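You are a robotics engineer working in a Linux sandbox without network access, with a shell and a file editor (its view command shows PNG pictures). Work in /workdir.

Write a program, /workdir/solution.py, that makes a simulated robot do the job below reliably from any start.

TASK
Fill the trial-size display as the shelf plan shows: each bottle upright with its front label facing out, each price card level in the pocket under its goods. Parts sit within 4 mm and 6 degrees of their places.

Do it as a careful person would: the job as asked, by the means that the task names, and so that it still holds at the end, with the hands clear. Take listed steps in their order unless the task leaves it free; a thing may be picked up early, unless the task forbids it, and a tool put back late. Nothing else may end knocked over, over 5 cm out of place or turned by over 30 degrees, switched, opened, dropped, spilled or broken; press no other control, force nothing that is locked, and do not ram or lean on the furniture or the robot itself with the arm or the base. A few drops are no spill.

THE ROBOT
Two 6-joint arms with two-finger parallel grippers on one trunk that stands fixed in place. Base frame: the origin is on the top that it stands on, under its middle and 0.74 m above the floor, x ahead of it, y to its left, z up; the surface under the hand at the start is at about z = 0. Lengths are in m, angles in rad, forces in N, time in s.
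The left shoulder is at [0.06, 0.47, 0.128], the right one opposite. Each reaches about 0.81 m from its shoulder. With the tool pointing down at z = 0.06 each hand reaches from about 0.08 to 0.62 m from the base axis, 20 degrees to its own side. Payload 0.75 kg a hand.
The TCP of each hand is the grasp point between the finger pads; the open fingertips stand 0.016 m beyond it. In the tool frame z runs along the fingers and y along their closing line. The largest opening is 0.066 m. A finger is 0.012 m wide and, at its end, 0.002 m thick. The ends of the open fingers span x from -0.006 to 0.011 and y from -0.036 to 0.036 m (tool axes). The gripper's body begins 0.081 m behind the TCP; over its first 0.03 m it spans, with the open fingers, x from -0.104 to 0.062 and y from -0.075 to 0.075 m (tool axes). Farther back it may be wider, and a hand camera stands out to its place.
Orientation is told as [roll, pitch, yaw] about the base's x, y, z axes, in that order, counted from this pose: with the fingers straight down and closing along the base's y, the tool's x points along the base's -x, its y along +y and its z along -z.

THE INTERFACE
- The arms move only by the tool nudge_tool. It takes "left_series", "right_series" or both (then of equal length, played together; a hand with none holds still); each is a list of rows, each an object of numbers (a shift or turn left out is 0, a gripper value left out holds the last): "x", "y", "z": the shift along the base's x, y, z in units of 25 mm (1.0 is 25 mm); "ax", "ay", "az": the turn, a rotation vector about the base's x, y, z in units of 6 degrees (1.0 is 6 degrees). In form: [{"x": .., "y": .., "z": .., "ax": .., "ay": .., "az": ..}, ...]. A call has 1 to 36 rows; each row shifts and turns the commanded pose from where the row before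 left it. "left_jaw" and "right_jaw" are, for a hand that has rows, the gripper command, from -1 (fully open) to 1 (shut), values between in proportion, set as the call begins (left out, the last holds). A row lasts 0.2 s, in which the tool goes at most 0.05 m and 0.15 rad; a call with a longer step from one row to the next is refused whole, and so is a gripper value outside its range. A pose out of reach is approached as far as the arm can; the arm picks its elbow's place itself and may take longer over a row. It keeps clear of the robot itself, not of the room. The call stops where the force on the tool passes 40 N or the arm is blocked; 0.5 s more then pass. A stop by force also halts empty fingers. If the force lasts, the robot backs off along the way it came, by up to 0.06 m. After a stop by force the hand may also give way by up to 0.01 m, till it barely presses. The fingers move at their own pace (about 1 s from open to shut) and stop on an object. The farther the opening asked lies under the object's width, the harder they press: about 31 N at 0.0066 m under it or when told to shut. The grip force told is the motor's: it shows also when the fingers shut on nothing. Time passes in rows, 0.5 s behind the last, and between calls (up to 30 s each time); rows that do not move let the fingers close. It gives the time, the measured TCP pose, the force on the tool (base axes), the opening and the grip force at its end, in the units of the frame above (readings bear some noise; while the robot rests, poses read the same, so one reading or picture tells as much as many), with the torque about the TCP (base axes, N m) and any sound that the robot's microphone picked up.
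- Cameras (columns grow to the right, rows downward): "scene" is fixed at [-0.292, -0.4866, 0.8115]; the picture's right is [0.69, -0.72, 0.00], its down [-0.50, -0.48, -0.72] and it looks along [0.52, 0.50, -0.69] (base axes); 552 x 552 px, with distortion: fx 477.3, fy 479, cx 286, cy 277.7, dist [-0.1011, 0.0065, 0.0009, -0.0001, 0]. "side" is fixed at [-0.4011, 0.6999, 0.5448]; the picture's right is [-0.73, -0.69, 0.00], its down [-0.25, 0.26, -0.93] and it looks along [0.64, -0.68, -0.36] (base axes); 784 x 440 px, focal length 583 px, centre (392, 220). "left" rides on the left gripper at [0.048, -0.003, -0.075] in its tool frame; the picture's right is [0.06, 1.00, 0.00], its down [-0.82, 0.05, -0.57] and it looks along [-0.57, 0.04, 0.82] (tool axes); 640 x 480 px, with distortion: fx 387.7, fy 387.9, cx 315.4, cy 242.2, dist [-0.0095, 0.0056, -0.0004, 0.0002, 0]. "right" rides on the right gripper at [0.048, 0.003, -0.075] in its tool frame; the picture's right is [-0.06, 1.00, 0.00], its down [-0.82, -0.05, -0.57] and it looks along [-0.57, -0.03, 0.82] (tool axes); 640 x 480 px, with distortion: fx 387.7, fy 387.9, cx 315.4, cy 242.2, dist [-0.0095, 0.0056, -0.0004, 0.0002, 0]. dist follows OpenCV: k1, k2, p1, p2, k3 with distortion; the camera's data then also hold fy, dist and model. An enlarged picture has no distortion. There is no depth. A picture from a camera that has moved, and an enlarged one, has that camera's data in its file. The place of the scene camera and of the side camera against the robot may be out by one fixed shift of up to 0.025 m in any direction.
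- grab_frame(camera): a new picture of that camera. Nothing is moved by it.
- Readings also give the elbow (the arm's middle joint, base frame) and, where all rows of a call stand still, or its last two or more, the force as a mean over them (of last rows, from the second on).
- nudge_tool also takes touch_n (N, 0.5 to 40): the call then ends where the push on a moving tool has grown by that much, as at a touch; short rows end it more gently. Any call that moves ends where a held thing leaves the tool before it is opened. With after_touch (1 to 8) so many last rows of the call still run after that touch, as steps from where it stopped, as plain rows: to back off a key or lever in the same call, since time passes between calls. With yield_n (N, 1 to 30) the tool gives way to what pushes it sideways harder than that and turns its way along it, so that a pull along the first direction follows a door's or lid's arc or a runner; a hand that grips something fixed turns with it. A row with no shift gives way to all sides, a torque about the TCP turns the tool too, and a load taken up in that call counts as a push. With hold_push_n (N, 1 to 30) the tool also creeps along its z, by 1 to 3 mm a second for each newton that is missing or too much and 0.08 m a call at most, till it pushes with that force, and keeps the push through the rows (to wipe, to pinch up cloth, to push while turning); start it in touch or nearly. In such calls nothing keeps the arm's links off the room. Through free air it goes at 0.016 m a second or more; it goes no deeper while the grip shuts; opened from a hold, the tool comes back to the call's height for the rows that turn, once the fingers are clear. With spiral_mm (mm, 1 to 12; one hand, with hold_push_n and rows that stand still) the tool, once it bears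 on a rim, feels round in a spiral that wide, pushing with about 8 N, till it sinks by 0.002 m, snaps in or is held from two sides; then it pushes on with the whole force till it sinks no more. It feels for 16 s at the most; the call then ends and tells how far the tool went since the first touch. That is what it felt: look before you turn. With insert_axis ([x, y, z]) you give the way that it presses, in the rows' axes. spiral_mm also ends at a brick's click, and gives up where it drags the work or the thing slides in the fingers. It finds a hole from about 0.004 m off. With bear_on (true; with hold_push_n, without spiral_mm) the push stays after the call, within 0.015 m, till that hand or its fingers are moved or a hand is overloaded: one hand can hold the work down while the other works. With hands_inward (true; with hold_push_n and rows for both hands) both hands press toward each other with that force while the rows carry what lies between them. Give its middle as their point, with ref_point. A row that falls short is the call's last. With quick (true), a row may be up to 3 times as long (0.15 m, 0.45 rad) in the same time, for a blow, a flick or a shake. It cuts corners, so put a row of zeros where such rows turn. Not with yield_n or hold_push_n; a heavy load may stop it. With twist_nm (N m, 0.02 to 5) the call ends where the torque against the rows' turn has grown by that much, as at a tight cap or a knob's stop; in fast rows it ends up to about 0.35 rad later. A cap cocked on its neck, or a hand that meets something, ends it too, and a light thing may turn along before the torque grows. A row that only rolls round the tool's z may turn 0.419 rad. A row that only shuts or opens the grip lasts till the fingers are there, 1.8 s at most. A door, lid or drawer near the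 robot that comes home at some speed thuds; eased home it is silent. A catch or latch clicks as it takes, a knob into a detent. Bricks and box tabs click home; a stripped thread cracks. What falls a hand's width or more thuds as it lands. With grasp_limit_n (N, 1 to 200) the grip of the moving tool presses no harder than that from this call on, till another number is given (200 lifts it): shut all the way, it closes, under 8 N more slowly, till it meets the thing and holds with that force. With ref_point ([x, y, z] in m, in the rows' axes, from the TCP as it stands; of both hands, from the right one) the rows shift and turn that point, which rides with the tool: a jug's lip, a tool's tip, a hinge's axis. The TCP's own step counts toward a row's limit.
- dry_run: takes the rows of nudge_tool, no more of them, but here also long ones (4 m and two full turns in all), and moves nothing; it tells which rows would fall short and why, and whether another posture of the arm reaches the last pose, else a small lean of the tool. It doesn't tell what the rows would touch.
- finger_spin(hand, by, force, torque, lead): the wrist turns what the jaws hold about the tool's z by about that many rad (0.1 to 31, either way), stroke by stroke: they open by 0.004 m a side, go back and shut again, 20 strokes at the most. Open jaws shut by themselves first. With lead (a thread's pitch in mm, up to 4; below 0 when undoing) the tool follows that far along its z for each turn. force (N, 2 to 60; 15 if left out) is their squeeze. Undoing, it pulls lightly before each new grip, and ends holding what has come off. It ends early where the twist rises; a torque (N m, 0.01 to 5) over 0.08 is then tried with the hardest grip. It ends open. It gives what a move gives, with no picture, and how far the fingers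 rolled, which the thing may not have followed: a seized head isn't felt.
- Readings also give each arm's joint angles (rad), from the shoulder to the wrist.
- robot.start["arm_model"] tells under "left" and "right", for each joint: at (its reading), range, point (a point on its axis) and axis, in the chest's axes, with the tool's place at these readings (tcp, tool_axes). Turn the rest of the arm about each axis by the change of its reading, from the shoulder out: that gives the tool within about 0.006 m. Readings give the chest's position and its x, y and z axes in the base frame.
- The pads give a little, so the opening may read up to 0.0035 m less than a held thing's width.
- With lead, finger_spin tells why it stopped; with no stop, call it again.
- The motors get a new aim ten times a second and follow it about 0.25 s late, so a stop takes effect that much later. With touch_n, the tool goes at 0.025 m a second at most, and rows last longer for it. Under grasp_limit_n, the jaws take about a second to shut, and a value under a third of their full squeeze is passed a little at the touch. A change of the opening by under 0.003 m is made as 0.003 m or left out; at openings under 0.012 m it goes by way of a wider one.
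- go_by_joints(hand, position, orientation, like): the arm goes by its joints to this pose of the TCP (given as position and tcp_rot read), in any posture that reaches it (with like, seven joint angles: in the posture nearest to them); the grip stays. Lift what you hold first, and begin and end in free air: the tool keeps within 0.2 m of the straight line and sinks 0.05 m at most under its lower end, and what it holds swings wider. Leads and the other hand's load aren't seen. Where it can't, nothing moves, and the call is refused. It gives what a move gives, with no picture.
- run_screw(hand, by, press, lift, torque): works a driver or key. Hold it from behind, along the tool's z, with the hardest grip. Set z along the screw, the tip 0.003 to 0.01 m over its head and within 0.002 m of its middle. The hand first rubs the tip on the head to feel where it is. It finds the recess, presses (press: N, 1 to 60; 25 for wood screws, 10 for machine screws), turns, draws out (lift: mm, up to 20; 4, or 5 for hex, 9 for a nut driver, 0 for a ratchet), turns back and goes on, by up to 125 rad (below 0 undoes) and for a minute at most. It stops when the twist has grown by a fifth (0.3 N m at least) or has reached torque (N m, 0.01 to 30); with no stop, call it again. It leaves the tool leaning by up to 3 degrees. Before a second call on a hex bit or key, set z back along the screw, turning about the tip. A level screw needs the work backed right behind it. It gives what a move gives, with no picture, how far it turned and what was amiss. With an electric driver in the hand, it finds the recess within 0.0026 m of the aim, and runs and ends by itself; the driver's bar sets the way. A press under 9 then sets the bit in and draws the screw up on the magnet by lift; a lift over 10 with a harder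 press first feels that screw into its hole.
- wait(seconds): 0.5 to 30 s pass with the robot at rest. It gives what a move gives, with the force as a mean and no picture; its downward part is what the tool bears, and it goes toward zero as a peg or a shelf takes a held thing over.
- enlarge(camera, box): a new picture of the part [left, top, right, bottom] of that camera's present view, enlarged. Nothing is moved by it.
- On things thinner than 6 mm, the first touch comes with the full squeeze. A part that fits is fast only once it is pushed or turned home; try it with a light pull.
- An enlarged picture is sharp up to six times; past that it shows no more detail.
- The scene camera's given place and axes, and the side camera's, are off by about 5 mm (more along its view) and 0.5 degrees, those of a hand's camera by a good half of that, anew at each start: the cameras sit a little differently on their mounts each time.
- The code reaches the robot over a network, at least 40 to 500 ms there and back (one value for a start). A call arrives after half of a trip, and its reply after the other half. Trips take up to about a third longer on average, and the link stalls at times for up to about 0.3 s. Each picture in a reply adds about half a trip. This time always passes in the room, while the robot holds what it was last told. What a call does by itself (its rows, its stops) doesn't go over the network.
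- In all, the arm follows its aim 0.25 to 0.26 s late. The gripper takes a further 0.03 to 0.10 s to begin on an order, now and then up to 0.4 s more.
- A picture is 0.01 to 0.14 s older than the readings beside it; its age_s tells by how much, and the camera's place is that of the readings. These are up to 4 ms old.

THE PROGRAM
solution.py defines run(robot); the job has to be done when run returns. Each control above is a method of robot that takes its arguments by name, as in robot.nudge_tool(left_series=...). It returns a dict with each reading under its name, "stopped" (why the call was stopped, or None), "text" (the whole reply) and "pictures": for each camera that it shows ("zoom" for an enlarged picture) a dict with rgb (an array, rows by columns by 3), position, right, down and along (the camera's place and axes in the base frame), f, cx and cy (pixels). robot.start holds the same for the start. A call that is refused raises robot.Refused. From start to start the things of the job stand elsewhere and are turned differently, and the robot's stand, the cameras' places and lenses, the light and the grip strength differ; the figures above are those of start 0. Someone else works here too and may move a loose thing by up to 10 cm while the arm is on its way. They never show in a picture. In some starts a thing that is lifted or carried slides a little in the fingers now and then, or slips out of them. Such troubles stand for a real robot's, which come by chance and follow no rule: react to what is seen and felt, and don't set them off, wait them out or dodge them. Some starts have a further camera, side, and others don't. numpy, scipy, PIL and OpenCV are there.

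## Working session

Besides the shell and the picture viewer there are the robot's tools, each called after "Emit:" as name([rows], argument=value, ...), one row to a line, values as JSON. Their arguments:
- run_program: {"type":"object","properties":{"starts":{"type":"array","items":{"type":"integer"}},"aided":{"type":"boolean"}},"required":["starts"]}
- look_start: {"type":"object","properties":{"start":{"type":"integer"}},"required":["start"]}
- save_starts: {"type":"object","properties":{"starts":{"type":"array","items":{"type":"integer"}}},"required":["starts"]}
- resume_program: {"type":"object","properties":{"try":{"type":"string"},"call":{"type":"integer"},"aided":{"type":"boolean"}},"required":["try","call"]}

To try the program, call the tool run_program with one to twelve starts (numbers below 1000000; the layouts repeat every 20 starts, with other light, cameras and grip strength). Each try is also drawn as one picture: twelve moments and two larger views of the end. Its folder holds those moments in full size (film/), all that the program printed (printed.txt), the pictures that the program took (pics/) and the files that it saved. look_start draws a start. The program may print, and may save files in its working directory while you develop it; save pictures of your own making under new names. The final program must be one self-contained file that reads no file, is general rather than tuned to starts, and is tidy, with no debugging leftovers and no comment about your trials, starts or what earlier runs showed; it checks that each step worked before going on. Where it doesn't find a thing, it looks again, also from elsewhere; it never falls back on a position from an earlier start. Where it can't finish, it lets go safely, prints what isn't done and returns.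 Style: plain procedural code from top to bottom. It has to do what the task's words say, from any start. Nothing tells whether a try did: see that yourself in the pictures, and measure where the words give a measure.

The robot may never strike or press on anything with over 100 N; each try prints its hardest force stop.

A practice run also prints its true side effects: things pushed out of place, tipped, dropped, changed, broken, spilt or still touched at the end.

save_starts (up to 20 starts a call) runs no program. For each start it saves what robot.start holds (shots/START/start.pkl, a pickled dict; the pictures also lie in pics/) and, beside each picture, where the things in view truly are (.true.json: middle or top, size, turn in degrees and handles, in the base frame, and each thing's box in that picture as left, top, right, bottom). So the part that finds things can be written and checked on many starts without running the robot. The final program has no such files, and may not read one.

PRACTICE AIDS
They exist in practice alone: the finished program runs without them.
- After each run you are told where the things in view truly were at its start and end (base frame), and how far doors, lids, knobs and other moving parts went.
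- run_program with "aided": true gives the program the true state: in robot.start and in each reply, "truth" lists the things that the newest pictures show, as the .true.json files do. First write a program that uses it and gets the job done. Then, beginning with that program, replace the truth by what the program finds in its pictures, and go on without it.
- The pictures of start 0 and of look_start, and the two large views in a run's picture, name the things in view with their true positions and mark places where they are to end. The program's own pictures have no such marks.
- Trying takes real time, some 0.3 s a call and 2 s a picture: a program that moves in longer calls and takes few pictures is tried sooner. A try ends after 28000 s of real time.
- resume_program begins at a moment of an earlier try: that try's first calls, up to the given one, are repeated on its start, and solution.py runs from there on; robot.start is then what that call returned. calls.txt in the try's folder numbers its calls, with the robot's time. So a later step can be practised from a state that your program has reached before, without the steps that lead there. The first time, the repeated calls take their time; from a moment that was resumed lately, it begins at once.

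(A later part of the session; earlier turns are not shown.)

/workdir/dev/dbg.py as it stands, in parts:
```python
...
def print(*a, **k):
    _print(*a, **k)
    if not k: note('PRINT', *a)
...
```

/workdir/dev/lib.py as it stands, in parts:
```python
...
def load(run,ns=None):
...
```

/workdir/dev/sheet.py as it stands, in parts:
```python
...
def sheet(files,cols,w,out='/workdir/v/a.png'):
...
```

```bash
cd /workdir && cmp solution.py runs/033_start220/solution.py && echo same && cp solution.py solution_v2.py && rm -rf src_v2 && cp -r src src_v2 && for s in 220 221 222 224 225 226 228 230 231 232 236 237; do echo "$s: $(grep -c . runs/033_start$s/printed.txt) lines, not done: $(grep -c 'Not done' runs/033_start$s/printed.txt), sounds: $(grep -ci 'thud\|crack' runs/033_start$s/calls.txt)"; done; head -5 runs/033_start225/calls.txt | cut -c1-200; ls runs/033_start225/pics | wc -l; ls runs/033_start225/pics | head -8; df -h /workdir | tail -1
```

```text
same
220: 0 lines, not done: 0, sounds: 0
221: 0 lines, not done: 0, sounds: 0
222: 2 lines, not done: 0, sounds: 0
224: 0 lines, not done: 0, sounds: 0
225: 6 lines, not done: 0, sounds: 0
226: 2 lines, not done: 0, sounds: 0
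228: 2 lines, not done: 0, sounds: 0
230: 0 lines, not done: 0, sounds: 0
231: 4 lines, not done: 0, sounds: 0
232: 2 lines, not done: 0, sounds: 0
236: 0 lines, not done: 0, sounds: 0
237: 0 lines, not done: 0, sounds: 0
1 5.6 s nudge_tool
2 11.2 s nudge_tool
3 11.4 s grab_frame
4 12.6 s wait
5 12.8 s grab_frame
1014
000_left.json
000_left.png
000_right.json
000_right.png
000_scene.json
000_scene.png
000_side.json
000_side.png
/dev/vda        252G   18G   64G  22% /
```

View /workdir/runs/033_start225/film.png

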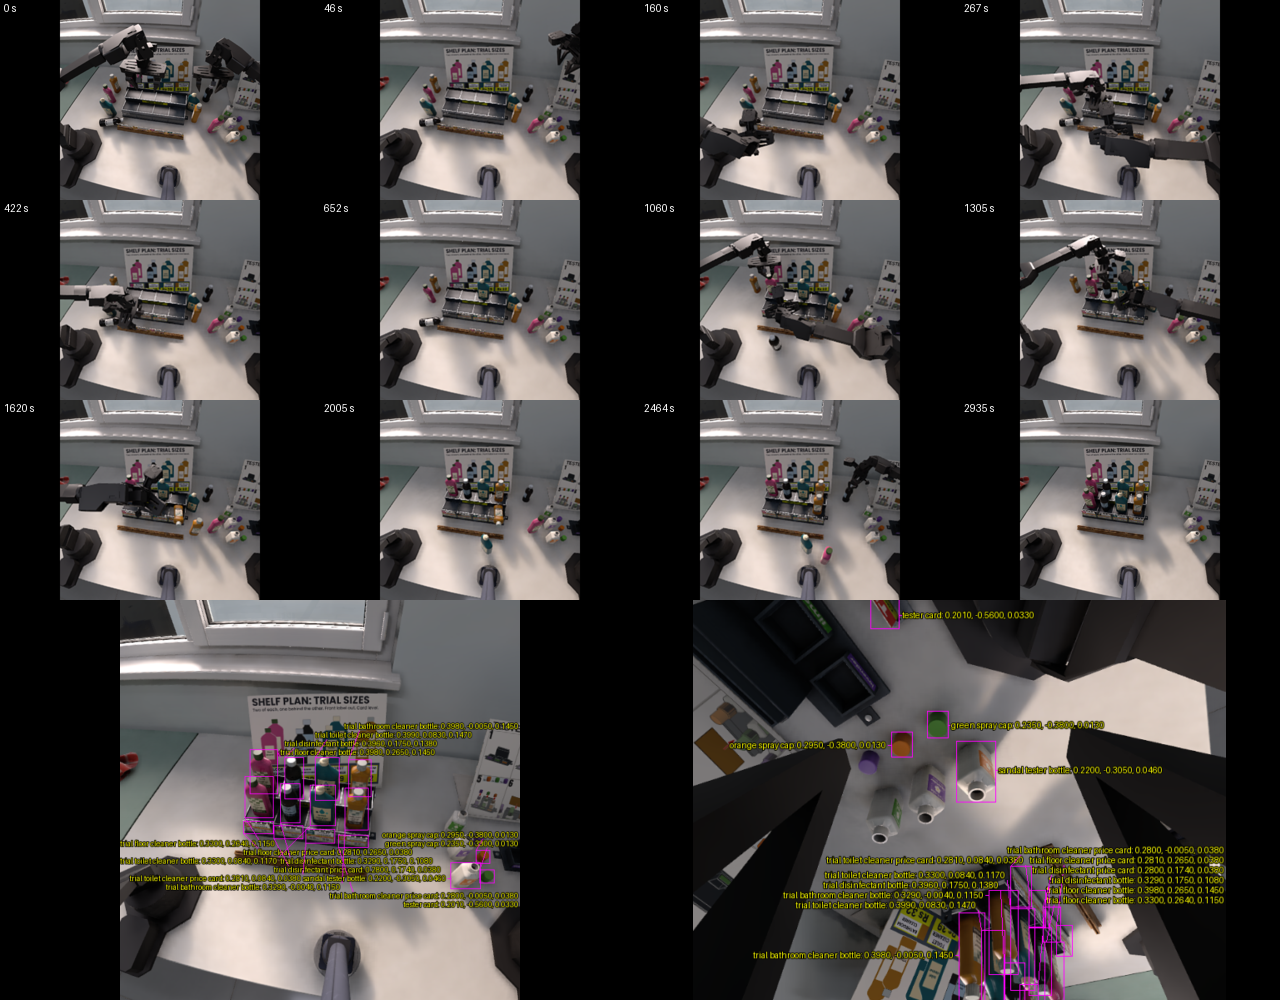

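```bash
cd /workdir && ls runs/033_start225/pics | grep png | sed -n '8,12p'; awk '$2>1250 && $2<2000 && ($4=="grab_frame"||$4=="enlarge"){printf "%s:%s:%s ", $1,int($2),substr($4,1,1)}' runs/033_start225/calls.txt | fold -w 200; cat dev/sheet.py
```

```text
010_side.png
014_left.png
018_left.png
024_right.png
028_right.png
628:1256:g 629:1256:e 631:1258:e 632:1258:e 644:1298:g 645:1298:e 647:1299:g 648:1299:e 653:1308:g 654:1308:e 656:1309:g 657:1310:e 660:1314:g 661:1314:e 663:1316:g 664:1316:e 670:1327:g 671:1327:e 67
3:1328:g 674:1329:e 678:1345:e 680:1347:g 682:1348:g 683:1349:g 688:1363:g 689:1363:e 690:1363:e 706:1410:g 716:1449:g 728:1492:g 739:1527:g 740:1527:e 742:1529:e 743:1529:e 748:1538:g 749:1539:e 751:
1540:e 752:1540:e 758:1550:g 759:1551:e 761:1552:e 762:1552:e 767:1570:e 769:1572:g 771:1574:g 772:1574:g 775:1589:g 777:1597:e 779:1598:g 781:1601:g 782:1601:g 785:1621:g 790:1651:g 795:1681:e 800:17
19:e 803:1727:e 805:1728:g 807:1730:g 808:1731:g 811:1749:g 815:1760:g 821:1800:g 822:1801:e 824:1802:e 825:1802:e 839:1834:g 840:1835:e 842:1836:e 843:1836:e 849:1847:g 850:1847:e 852:1849:e 853:1849
:e 859:1859:g 860:1860:e 862:1861:e 863:1861:e 865:1870:e 867:1871:g 869:1873:g 870:1873:g 875:1887:g 876:1887:e 878:1889:e 895:1932:g 896:1933:e 898:1934:g 899:1934:e 907:1949:g 908:1949:e 910:1950:g
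 911:1951:e 919:1965:g 920:1965:e 922:1966:g 923:1967:e 926:1971:g 927:1972:e 929:1973:g 930:1973:e 936:1983:g 937:1984:e 939:1985:g 940:1985:e import cv2,sys,numpy as np
def sheet(files,cols,w,out='/workdir/v/a.png'):
    ims=[]
    for f in files:
        i=cv2.imread(f) if isinstance(f,str) else f
        i=cv2.resize(i,(w,int(w*i.shape[0]/i.shape[1])),interpolation=cv2.INTER_AREA)
        if isinstance(f,str): cv2.putText(i,f.split('/')[-1][:-4],(4,16),0,.55,(0,255,255),1)
        ims.append(i)
    h=max(i.shape[0] for i in ims); ims=[np.pad(i,((0,h-i.shape[0]),(0,0),(0,0))) for i in ims]
    while len(ims)%cols: ims.append(ims[0]*0)
    cv2.imwrite(out,np.vstack([np.hstack(ims[k:k+cols]) for k in range(0,len(ims),cols)]))
if __name__=='__main__': sheet(sys.argv[3:],int(sys.argv[1]),int(sys.argv[2]))
```

```bash
cd /workdir && P=runs/033_start225/pics; python3 dev/sheet.py 4 360 $(for n in 739 740 742 743 748 749 751 752 758 759 761 762 767 769 771 772; do ls $P/${n}_*.png; done)
```

```text
ls: cannot access 'runs/033_start225/pics/739_*.png': No such file or directory
ls: cannot access 'runs/033_start225/pics/743_*.png': No such file or directory
ls: cannot access 'runs/033_start225/pics/748_*.png': No such file or directory
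ls: cannot access 'runs/033_start225/pics/749_*.png': No such file or directory
ls: cannot access 'runs/033_start225/pics/751_*.png': No such file or directory
ls: cannot access 'runs/033_start225/pics/752_*.png': No such file or directory
ls: cannot access 'runs/033_start225/pics/758_*.png': No such file or directory
ls: cannot access 'runs/033_start225/pics/761_*.png': No such file or directory
ls: cannot access 'runs/033_start225/pics/762_*.png': No such file or directory
ls: cannot access 'runs/033_start225/pics/767_*.png': No such file or directory
ls: cannot access 'runs/033_start225/pics/769_*.png': No such file or directory
ls: cannot access 'runs/033_start225/pics/771_*.png': No such file or directory
ls: cannot access 'runs/033_start225/pics/772_*.png': No such file or directory
```

View /workdir/v/a.png

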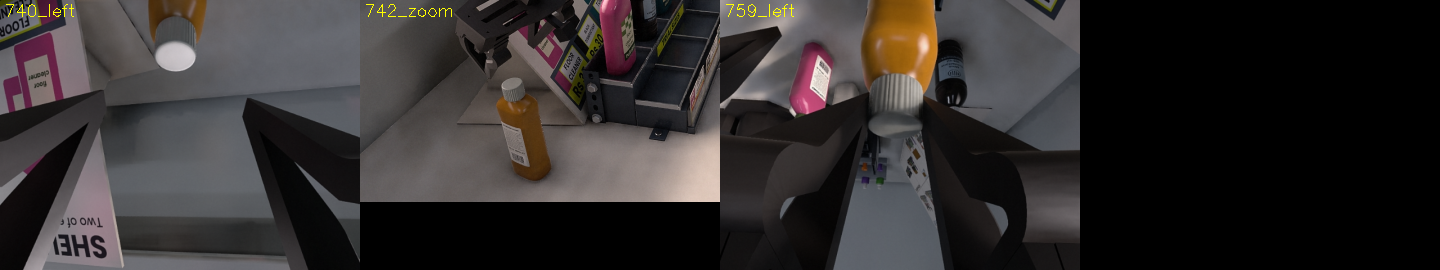

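```bash
cd /workdir && P=runs/033_start225/pics; cat $P/740_left.json | cut -c1-400; echo; python3 - <<'E'
import glob,os,sys
sys.path.insert(0,'/workdir/dev')
from sheet import sheet
calls=[l.split() for l in open('/workdir/runs/033_start225/calls.txt')]
calls=[(int(c[0]),float(c[1])) for c in calls if c[3] in('grab_frame','enlarge')]
fs=sorted([f for f in glob.glob('/workdir/runs/033_start225/pics/*.png') if not os.path.basename(f).startswith('000')],key=lambda f:int(os.path.basename(f).split('_')[0]))
print(len(calls),len(fs))
sel=[(c,f) for c,f in zip(calls,fs) if 1295<c[1]<1400]
print([(int(c[1]),os.path.basename(f)) for c,f in sel])
sel=[(c,f) for c,f in zip(calls,fs) if 1520<c[1]<1810]
print([(int(c[1]),os.path.basename(f)[:-4]) for c,f in sel])
sheet([f for c,f in sel][:36],6,300)
E
```

```text
{"position": [0.3806, 0.438, 0.2403], "right": [0.1314, 0.9889, -0.0696], "down": [0.429, 0.0066, 0.9032], "along": [0.8937, -0.1486, -0.4234], "f": 387.7, "cx": 315.4, "cy": 242.2, "fy": 387.9, "dist": [-0.0095, 0.0056, -0.0004, 0.0002, 0], "model": "radial", "age_s": 0.017}

503 503
[(1298, '695_left.png'), (1298, '696_zoom.png'), (1299, '698_right.png'), (1299, '699_zoom.png'), (1308, '705_left.png'), (1308, '706_zoom.png'), (1309, '708_right.png'), (1310, '709_zoom.png'), (1314, '712_left.png'), (1314, '713_zoom.png'), (1316, '715_right.png'), (1316, '716_zoom.png'), (1327, '722_left.png'), (1327, '723_zoom.png'), (1328, '725_right.png'), (1329, '726_zoom.png'), (1345, '730_zoom.png'), (1347, '732_right.png'), (1348, '734_left.png'), (1349, '735_side.png'), (1363, '740_left.png'), (1363, '741_zoom.png'), (1363, '742_zoom.png')]
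[(1527, '794_left'), (1527, '795_zoom'), (1529, '797_zoom'), (1529, '798_zoom'), (1538, '803_left'), (1539, '804_zoom'), (1540, '806_zoom'), (1540, '807_zoom'), (1550, '813_left'), (1551, '814_zoom'), (1552, '816_zoom'), (1552, '817_zoom'), (1570, '822_zoom'), (1572, '824_right'), (1574, '826_left'), (1574, '827_side'), (1589, '830_right'), (1597, '832_zoom'), (1598, '834_right'), (1601, '836_left'), (1601, '837_side'), (1621, '841_left'), (1651, '846_right'), (1681, '851_zoom'), (1719, '857_zoom'), (1727, '860_zoom'), (1728, '862_right'), (1730, '864_left'), (1731, '865_side'), (1749, '868_left'), (1760, '872_right'), (1800, '878_right'), (1801, '879_zoom'), (1802, '881_zoom'), (1802, '882_zoom')]
```

View /workdir/v/a.png

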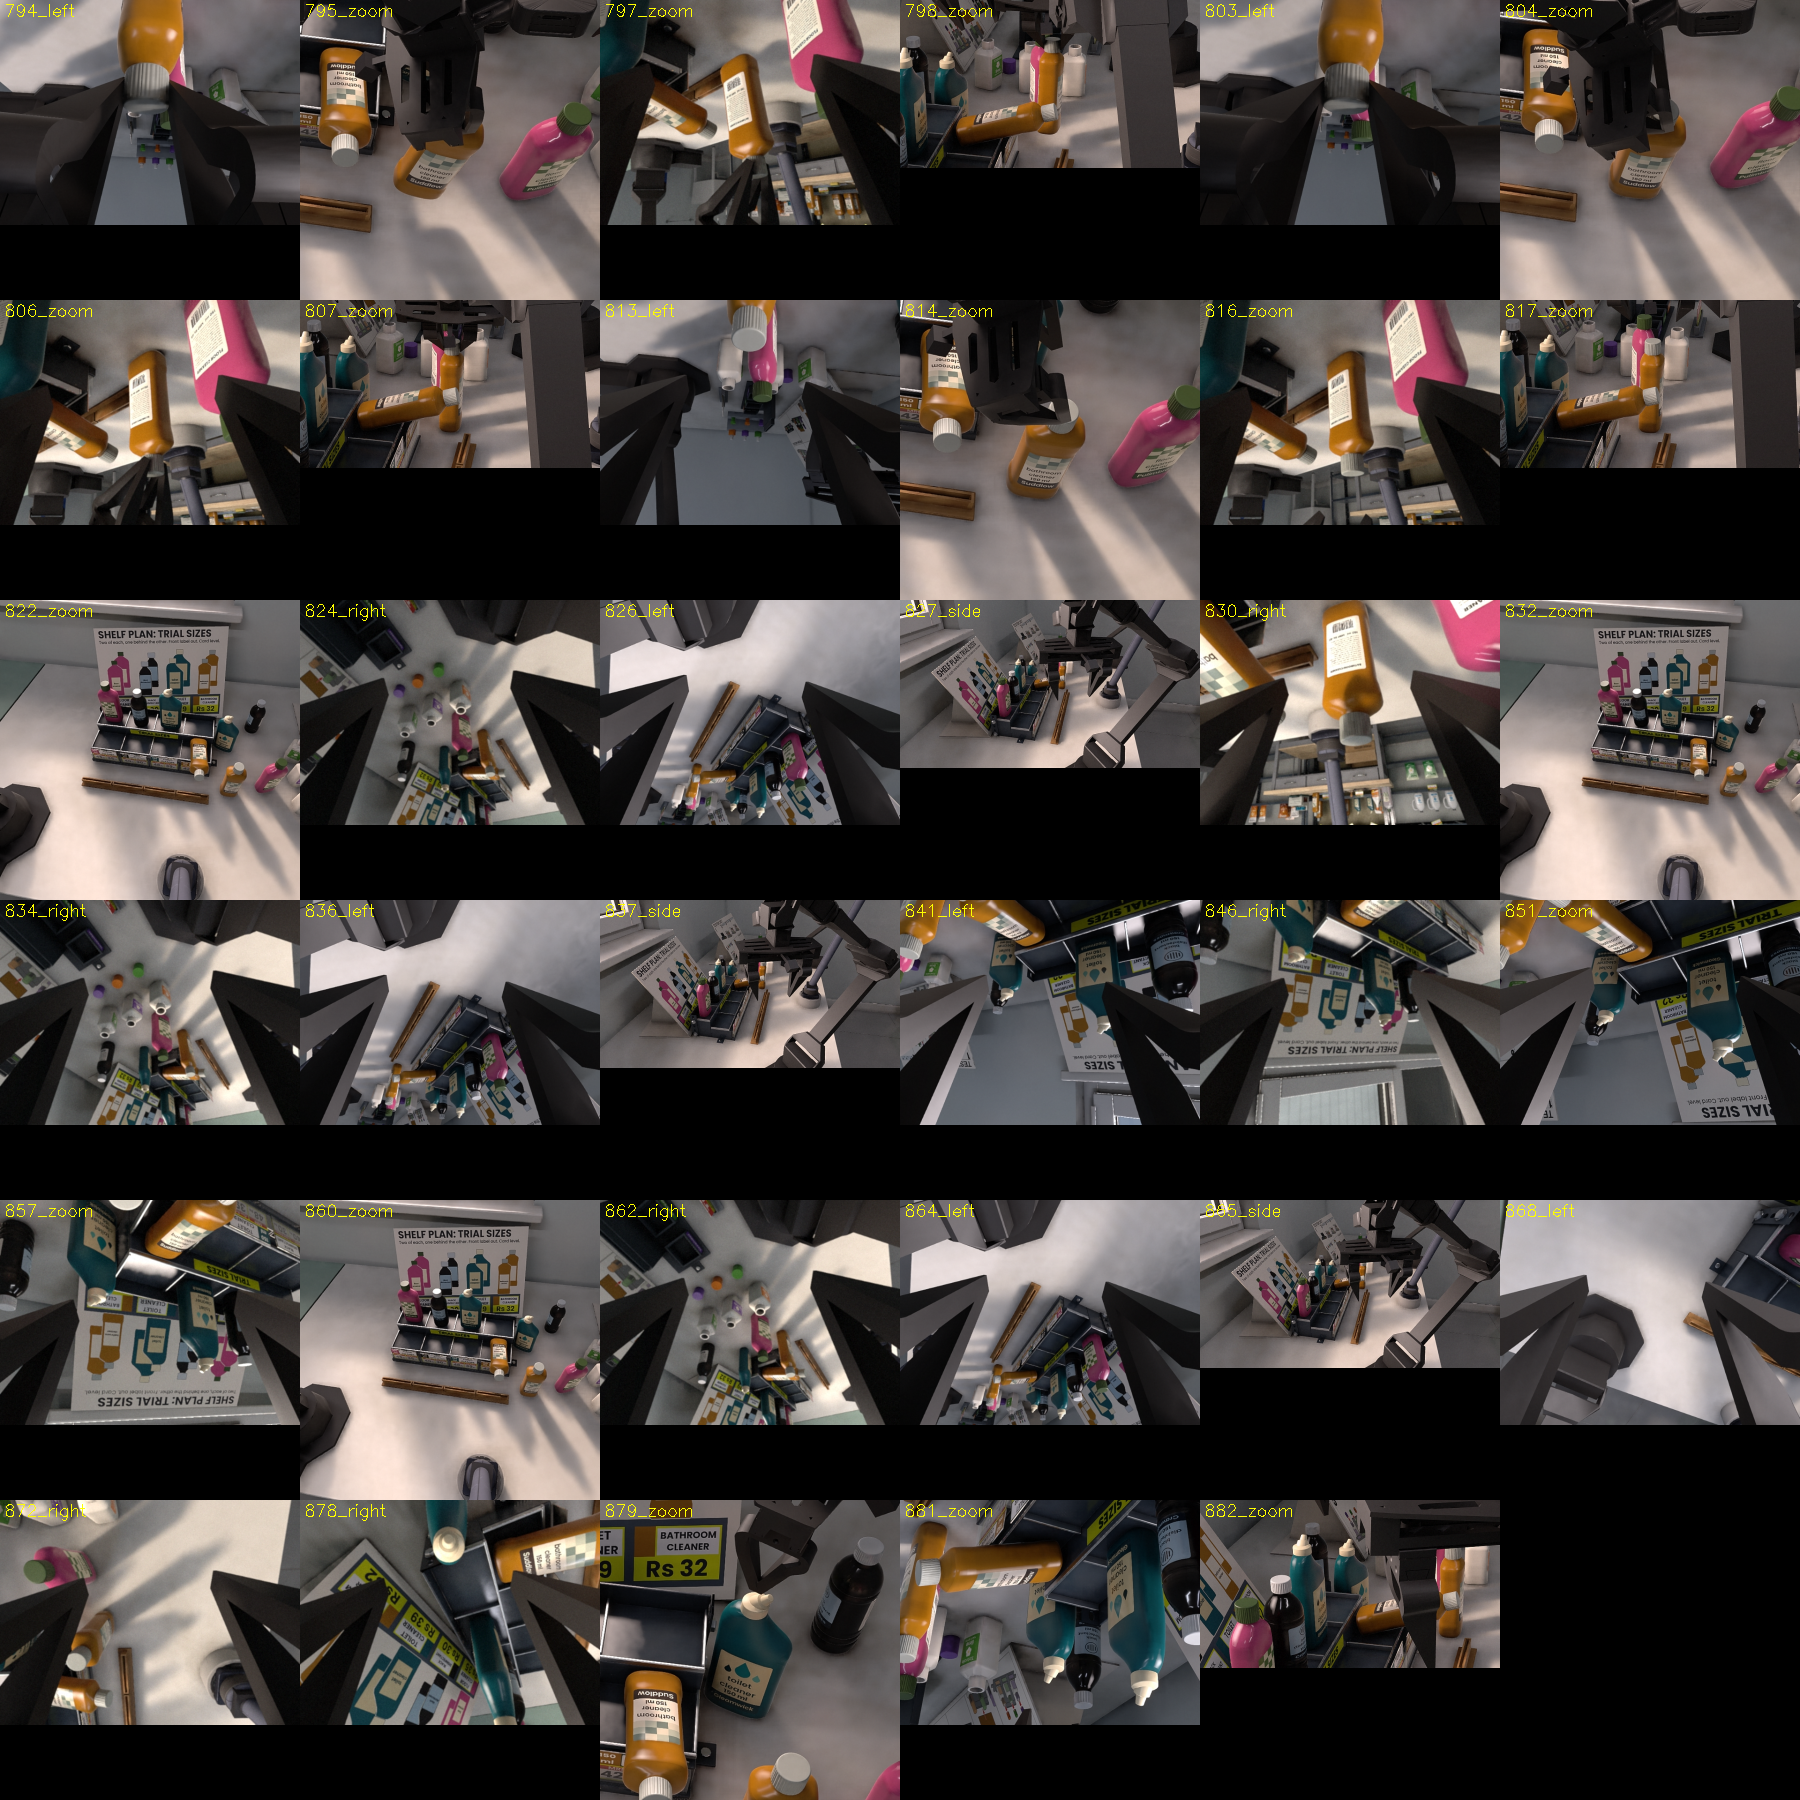

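```bash
cd /workdir && cat > dev/pp.py <<'E'
import glob,os,sys
from sheet import sheet
run,a,b=sys.argv[1],float(sys.argv[2]),float(sys.argv[3])
calls=[l.split() for l in open(f'/workdir/runs/{run}/calls.txt')]
calls=[(int(c[0]),float(c[1])) for c in calls if c[3] in('grab_frame','enlarge')]
fs=sorted([f for f in glob.glob(f'/workdir/runs/{run}/pics/*.png') if not os.path.basename(f).startswith('000')],key=lambda f:int(os.path.basename(f).split('_')[0]))
sel=[(c,f) for c,f in zip(calls,fs) if a<c[1]<b][:int(sys.argv[4]) if len(sys.argv)>4 else 24]
print(' '.join('%s@%d/c%d'%(os.path.basename(f)[:-4],c[1],c[0]) for c,f in sel))
sheet([f for c,f in sel],4 if len(sel)<17 else 6,360 if len(sel)<17 else 280)
E
cd dev && python3 pp.py 033_start225 1320 1520 24
```

```text
722_left@1327/c670 723_zoom@1327/c671 725_right@1328/c673 726_zoom@1329/c674 730_zoom@1345/c678 732_right@1347/c680 734_left@1348/c682 735_side@1349/c683 740_left@1363/c688 741_zoom@1363/c689 742_zoom@1363/c690 759_left@1410/c706 770_left@1449/c716 782_left@1492/c728
```

View /workdir/v/a.png

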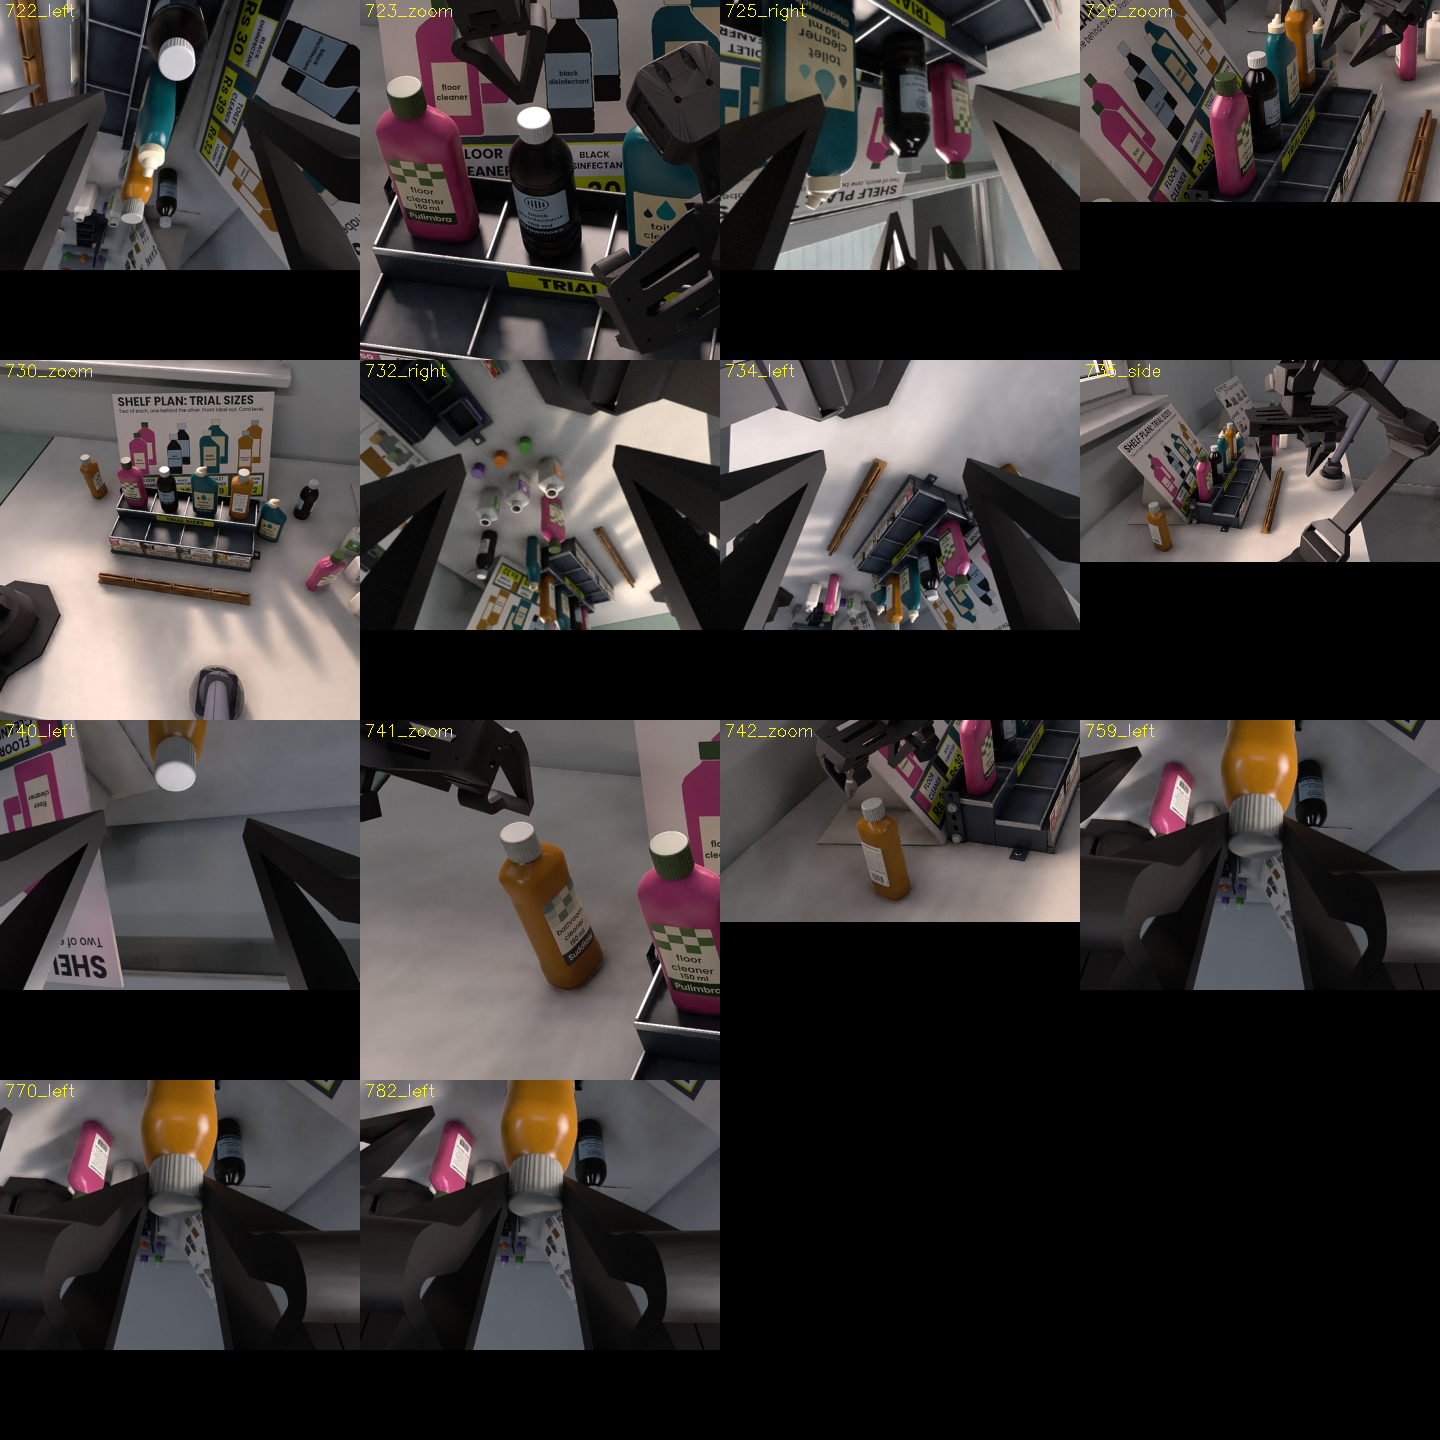

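```bash
cd /workdir/dev && python3 - <<'E'
import json,numpy as np
for n in ('759_left','770_left','782_left'):
    d=json.load(open(f'/workdir/runs/033_start225/pics/{n}.json'))
    R=np.array([d['right'],d['down'],d['along']]).T
    M=np.array([[0.06,1,0],[-.82,.05,-.57],[-.57,.04,.82]]).T
    Rt=R@np.linalg.inv(M); print(n,'tcp',np.round(np.array(d['position'])-Rt@[.048,-.003,-.075],3))
E
python3 pp.py 033_start225 850 1320 200 | fold -w 220
```

```text
759_left tcp [ 0.397 -0.006  0.245]
770_left tcp [ 0.398 -0.005  0.246]
782_left tcp [ 0.397 -0.005  0.246]
456_left@860/c412 458_zoom@862/c414 459_zoom@862/c415 464_zoom@883/c420 466_right@884/c422 468_left@886/c424 469_side@886/c425 475_left@900/c430 476_zoom@900/c431 478_zoom@901/c433 479_zoom@901/c434 487_left@919/c442 488
_zoom@920/c443 490_zoom@921/c445 491_zoom@921/c446 496_left@941/c451 497_zoom@941/c452 499_zoom@942/c454 500_zoom@943/c455 507_left@959/c461 508_zoom@959/c462 510_zoom@961/c464 511_zoom@961/c465 517_left@977/c471 518_zoo
m@977/c472 520_zoom@978/c474 521_zoom@978/c475 526_zoom@995/c480 528_right@996/c482 530_left@998/c484 531_side@998/c485 537_left@1013/c490 538_zoom@1014/c491 540_zoom@1015/c493 541_zoom@1015/c494 554_left@1050/c507 555_z
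oom@1051/c508 557_right@1052/c510 558_zoom@1052/c511 566_left@1065/c518 567_zoom@1065/c519 569_right@1066/c521 570_zoom@1067/c522 573_left@1071/c525 574_zoom@1071/c526 576_right@1073/c528 577_zoom@1073/c529 583_left@1083
/c535 584_zoom@1083/c536 586_right@1085/c538 587_zoom@1085/c539 591_zoom@1103/c543 593_right@1104/c545 595_left@1106/c547 596_side@1106/c548 602_right@1119/c553 603_zoom@1119/c554 605_zoom@1120/c556 606_zoom@1120/c557 62
0_right@1161/c571 621_zoom@1161/c572 623_left@1163/c574 624_zoom@1163/c575 633_right@1178/c583 634_zoom@1178/c584 636_left@1179/c586 637_zoom@1180/c587 645_right@1194/c595 647_left@1195/c597 648_zoom@1195/c598 651_right@
1200/c601 653_left@1201/c603 654_zoom@1201/c604 660_right@1216/c610 661_zoom@1216/c611 663_left@1218/c613 664_zoom@1218/c614 668_zoom@1236/c618 670_right@1237/c620 673_left@1239/c622 674_side@1239/c623 679_left@1256/c628
 680_zoom@1256/c629 682_zoom@1258/c631 683_zoom@1258/c632 695_left@1298/c644 696_zoom@1298/c645 698_right@1299/c647 699_zoom@1299/c648 705_left@1308/c653 706_zoom@1308/c654 708_right@1309/c656 709_zoom@1310/c657 712_left
@1314/c660 713_zoom@1314/c661 715_right@1316/c663 716_zoom@1316/c664
```

```bash
cd /workdir/dev && P=../runs/033_start225/pics && python3 sheet.py 4 380 $P/602_right.png $P/603_zoom.png $P/605_zoom.png $P/606_zoom.png $P/620_right.png $P/621_zoom.png $P/623_left.png $P/624_zoom.png $P/633_right.png $P/634_zoom.png $P/636_left.png $P/637_zoom.png $P/660_right.png $P/661_zoom.png $P/663_left.png $P/664_zoom.png
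```

```text
(no output)
```

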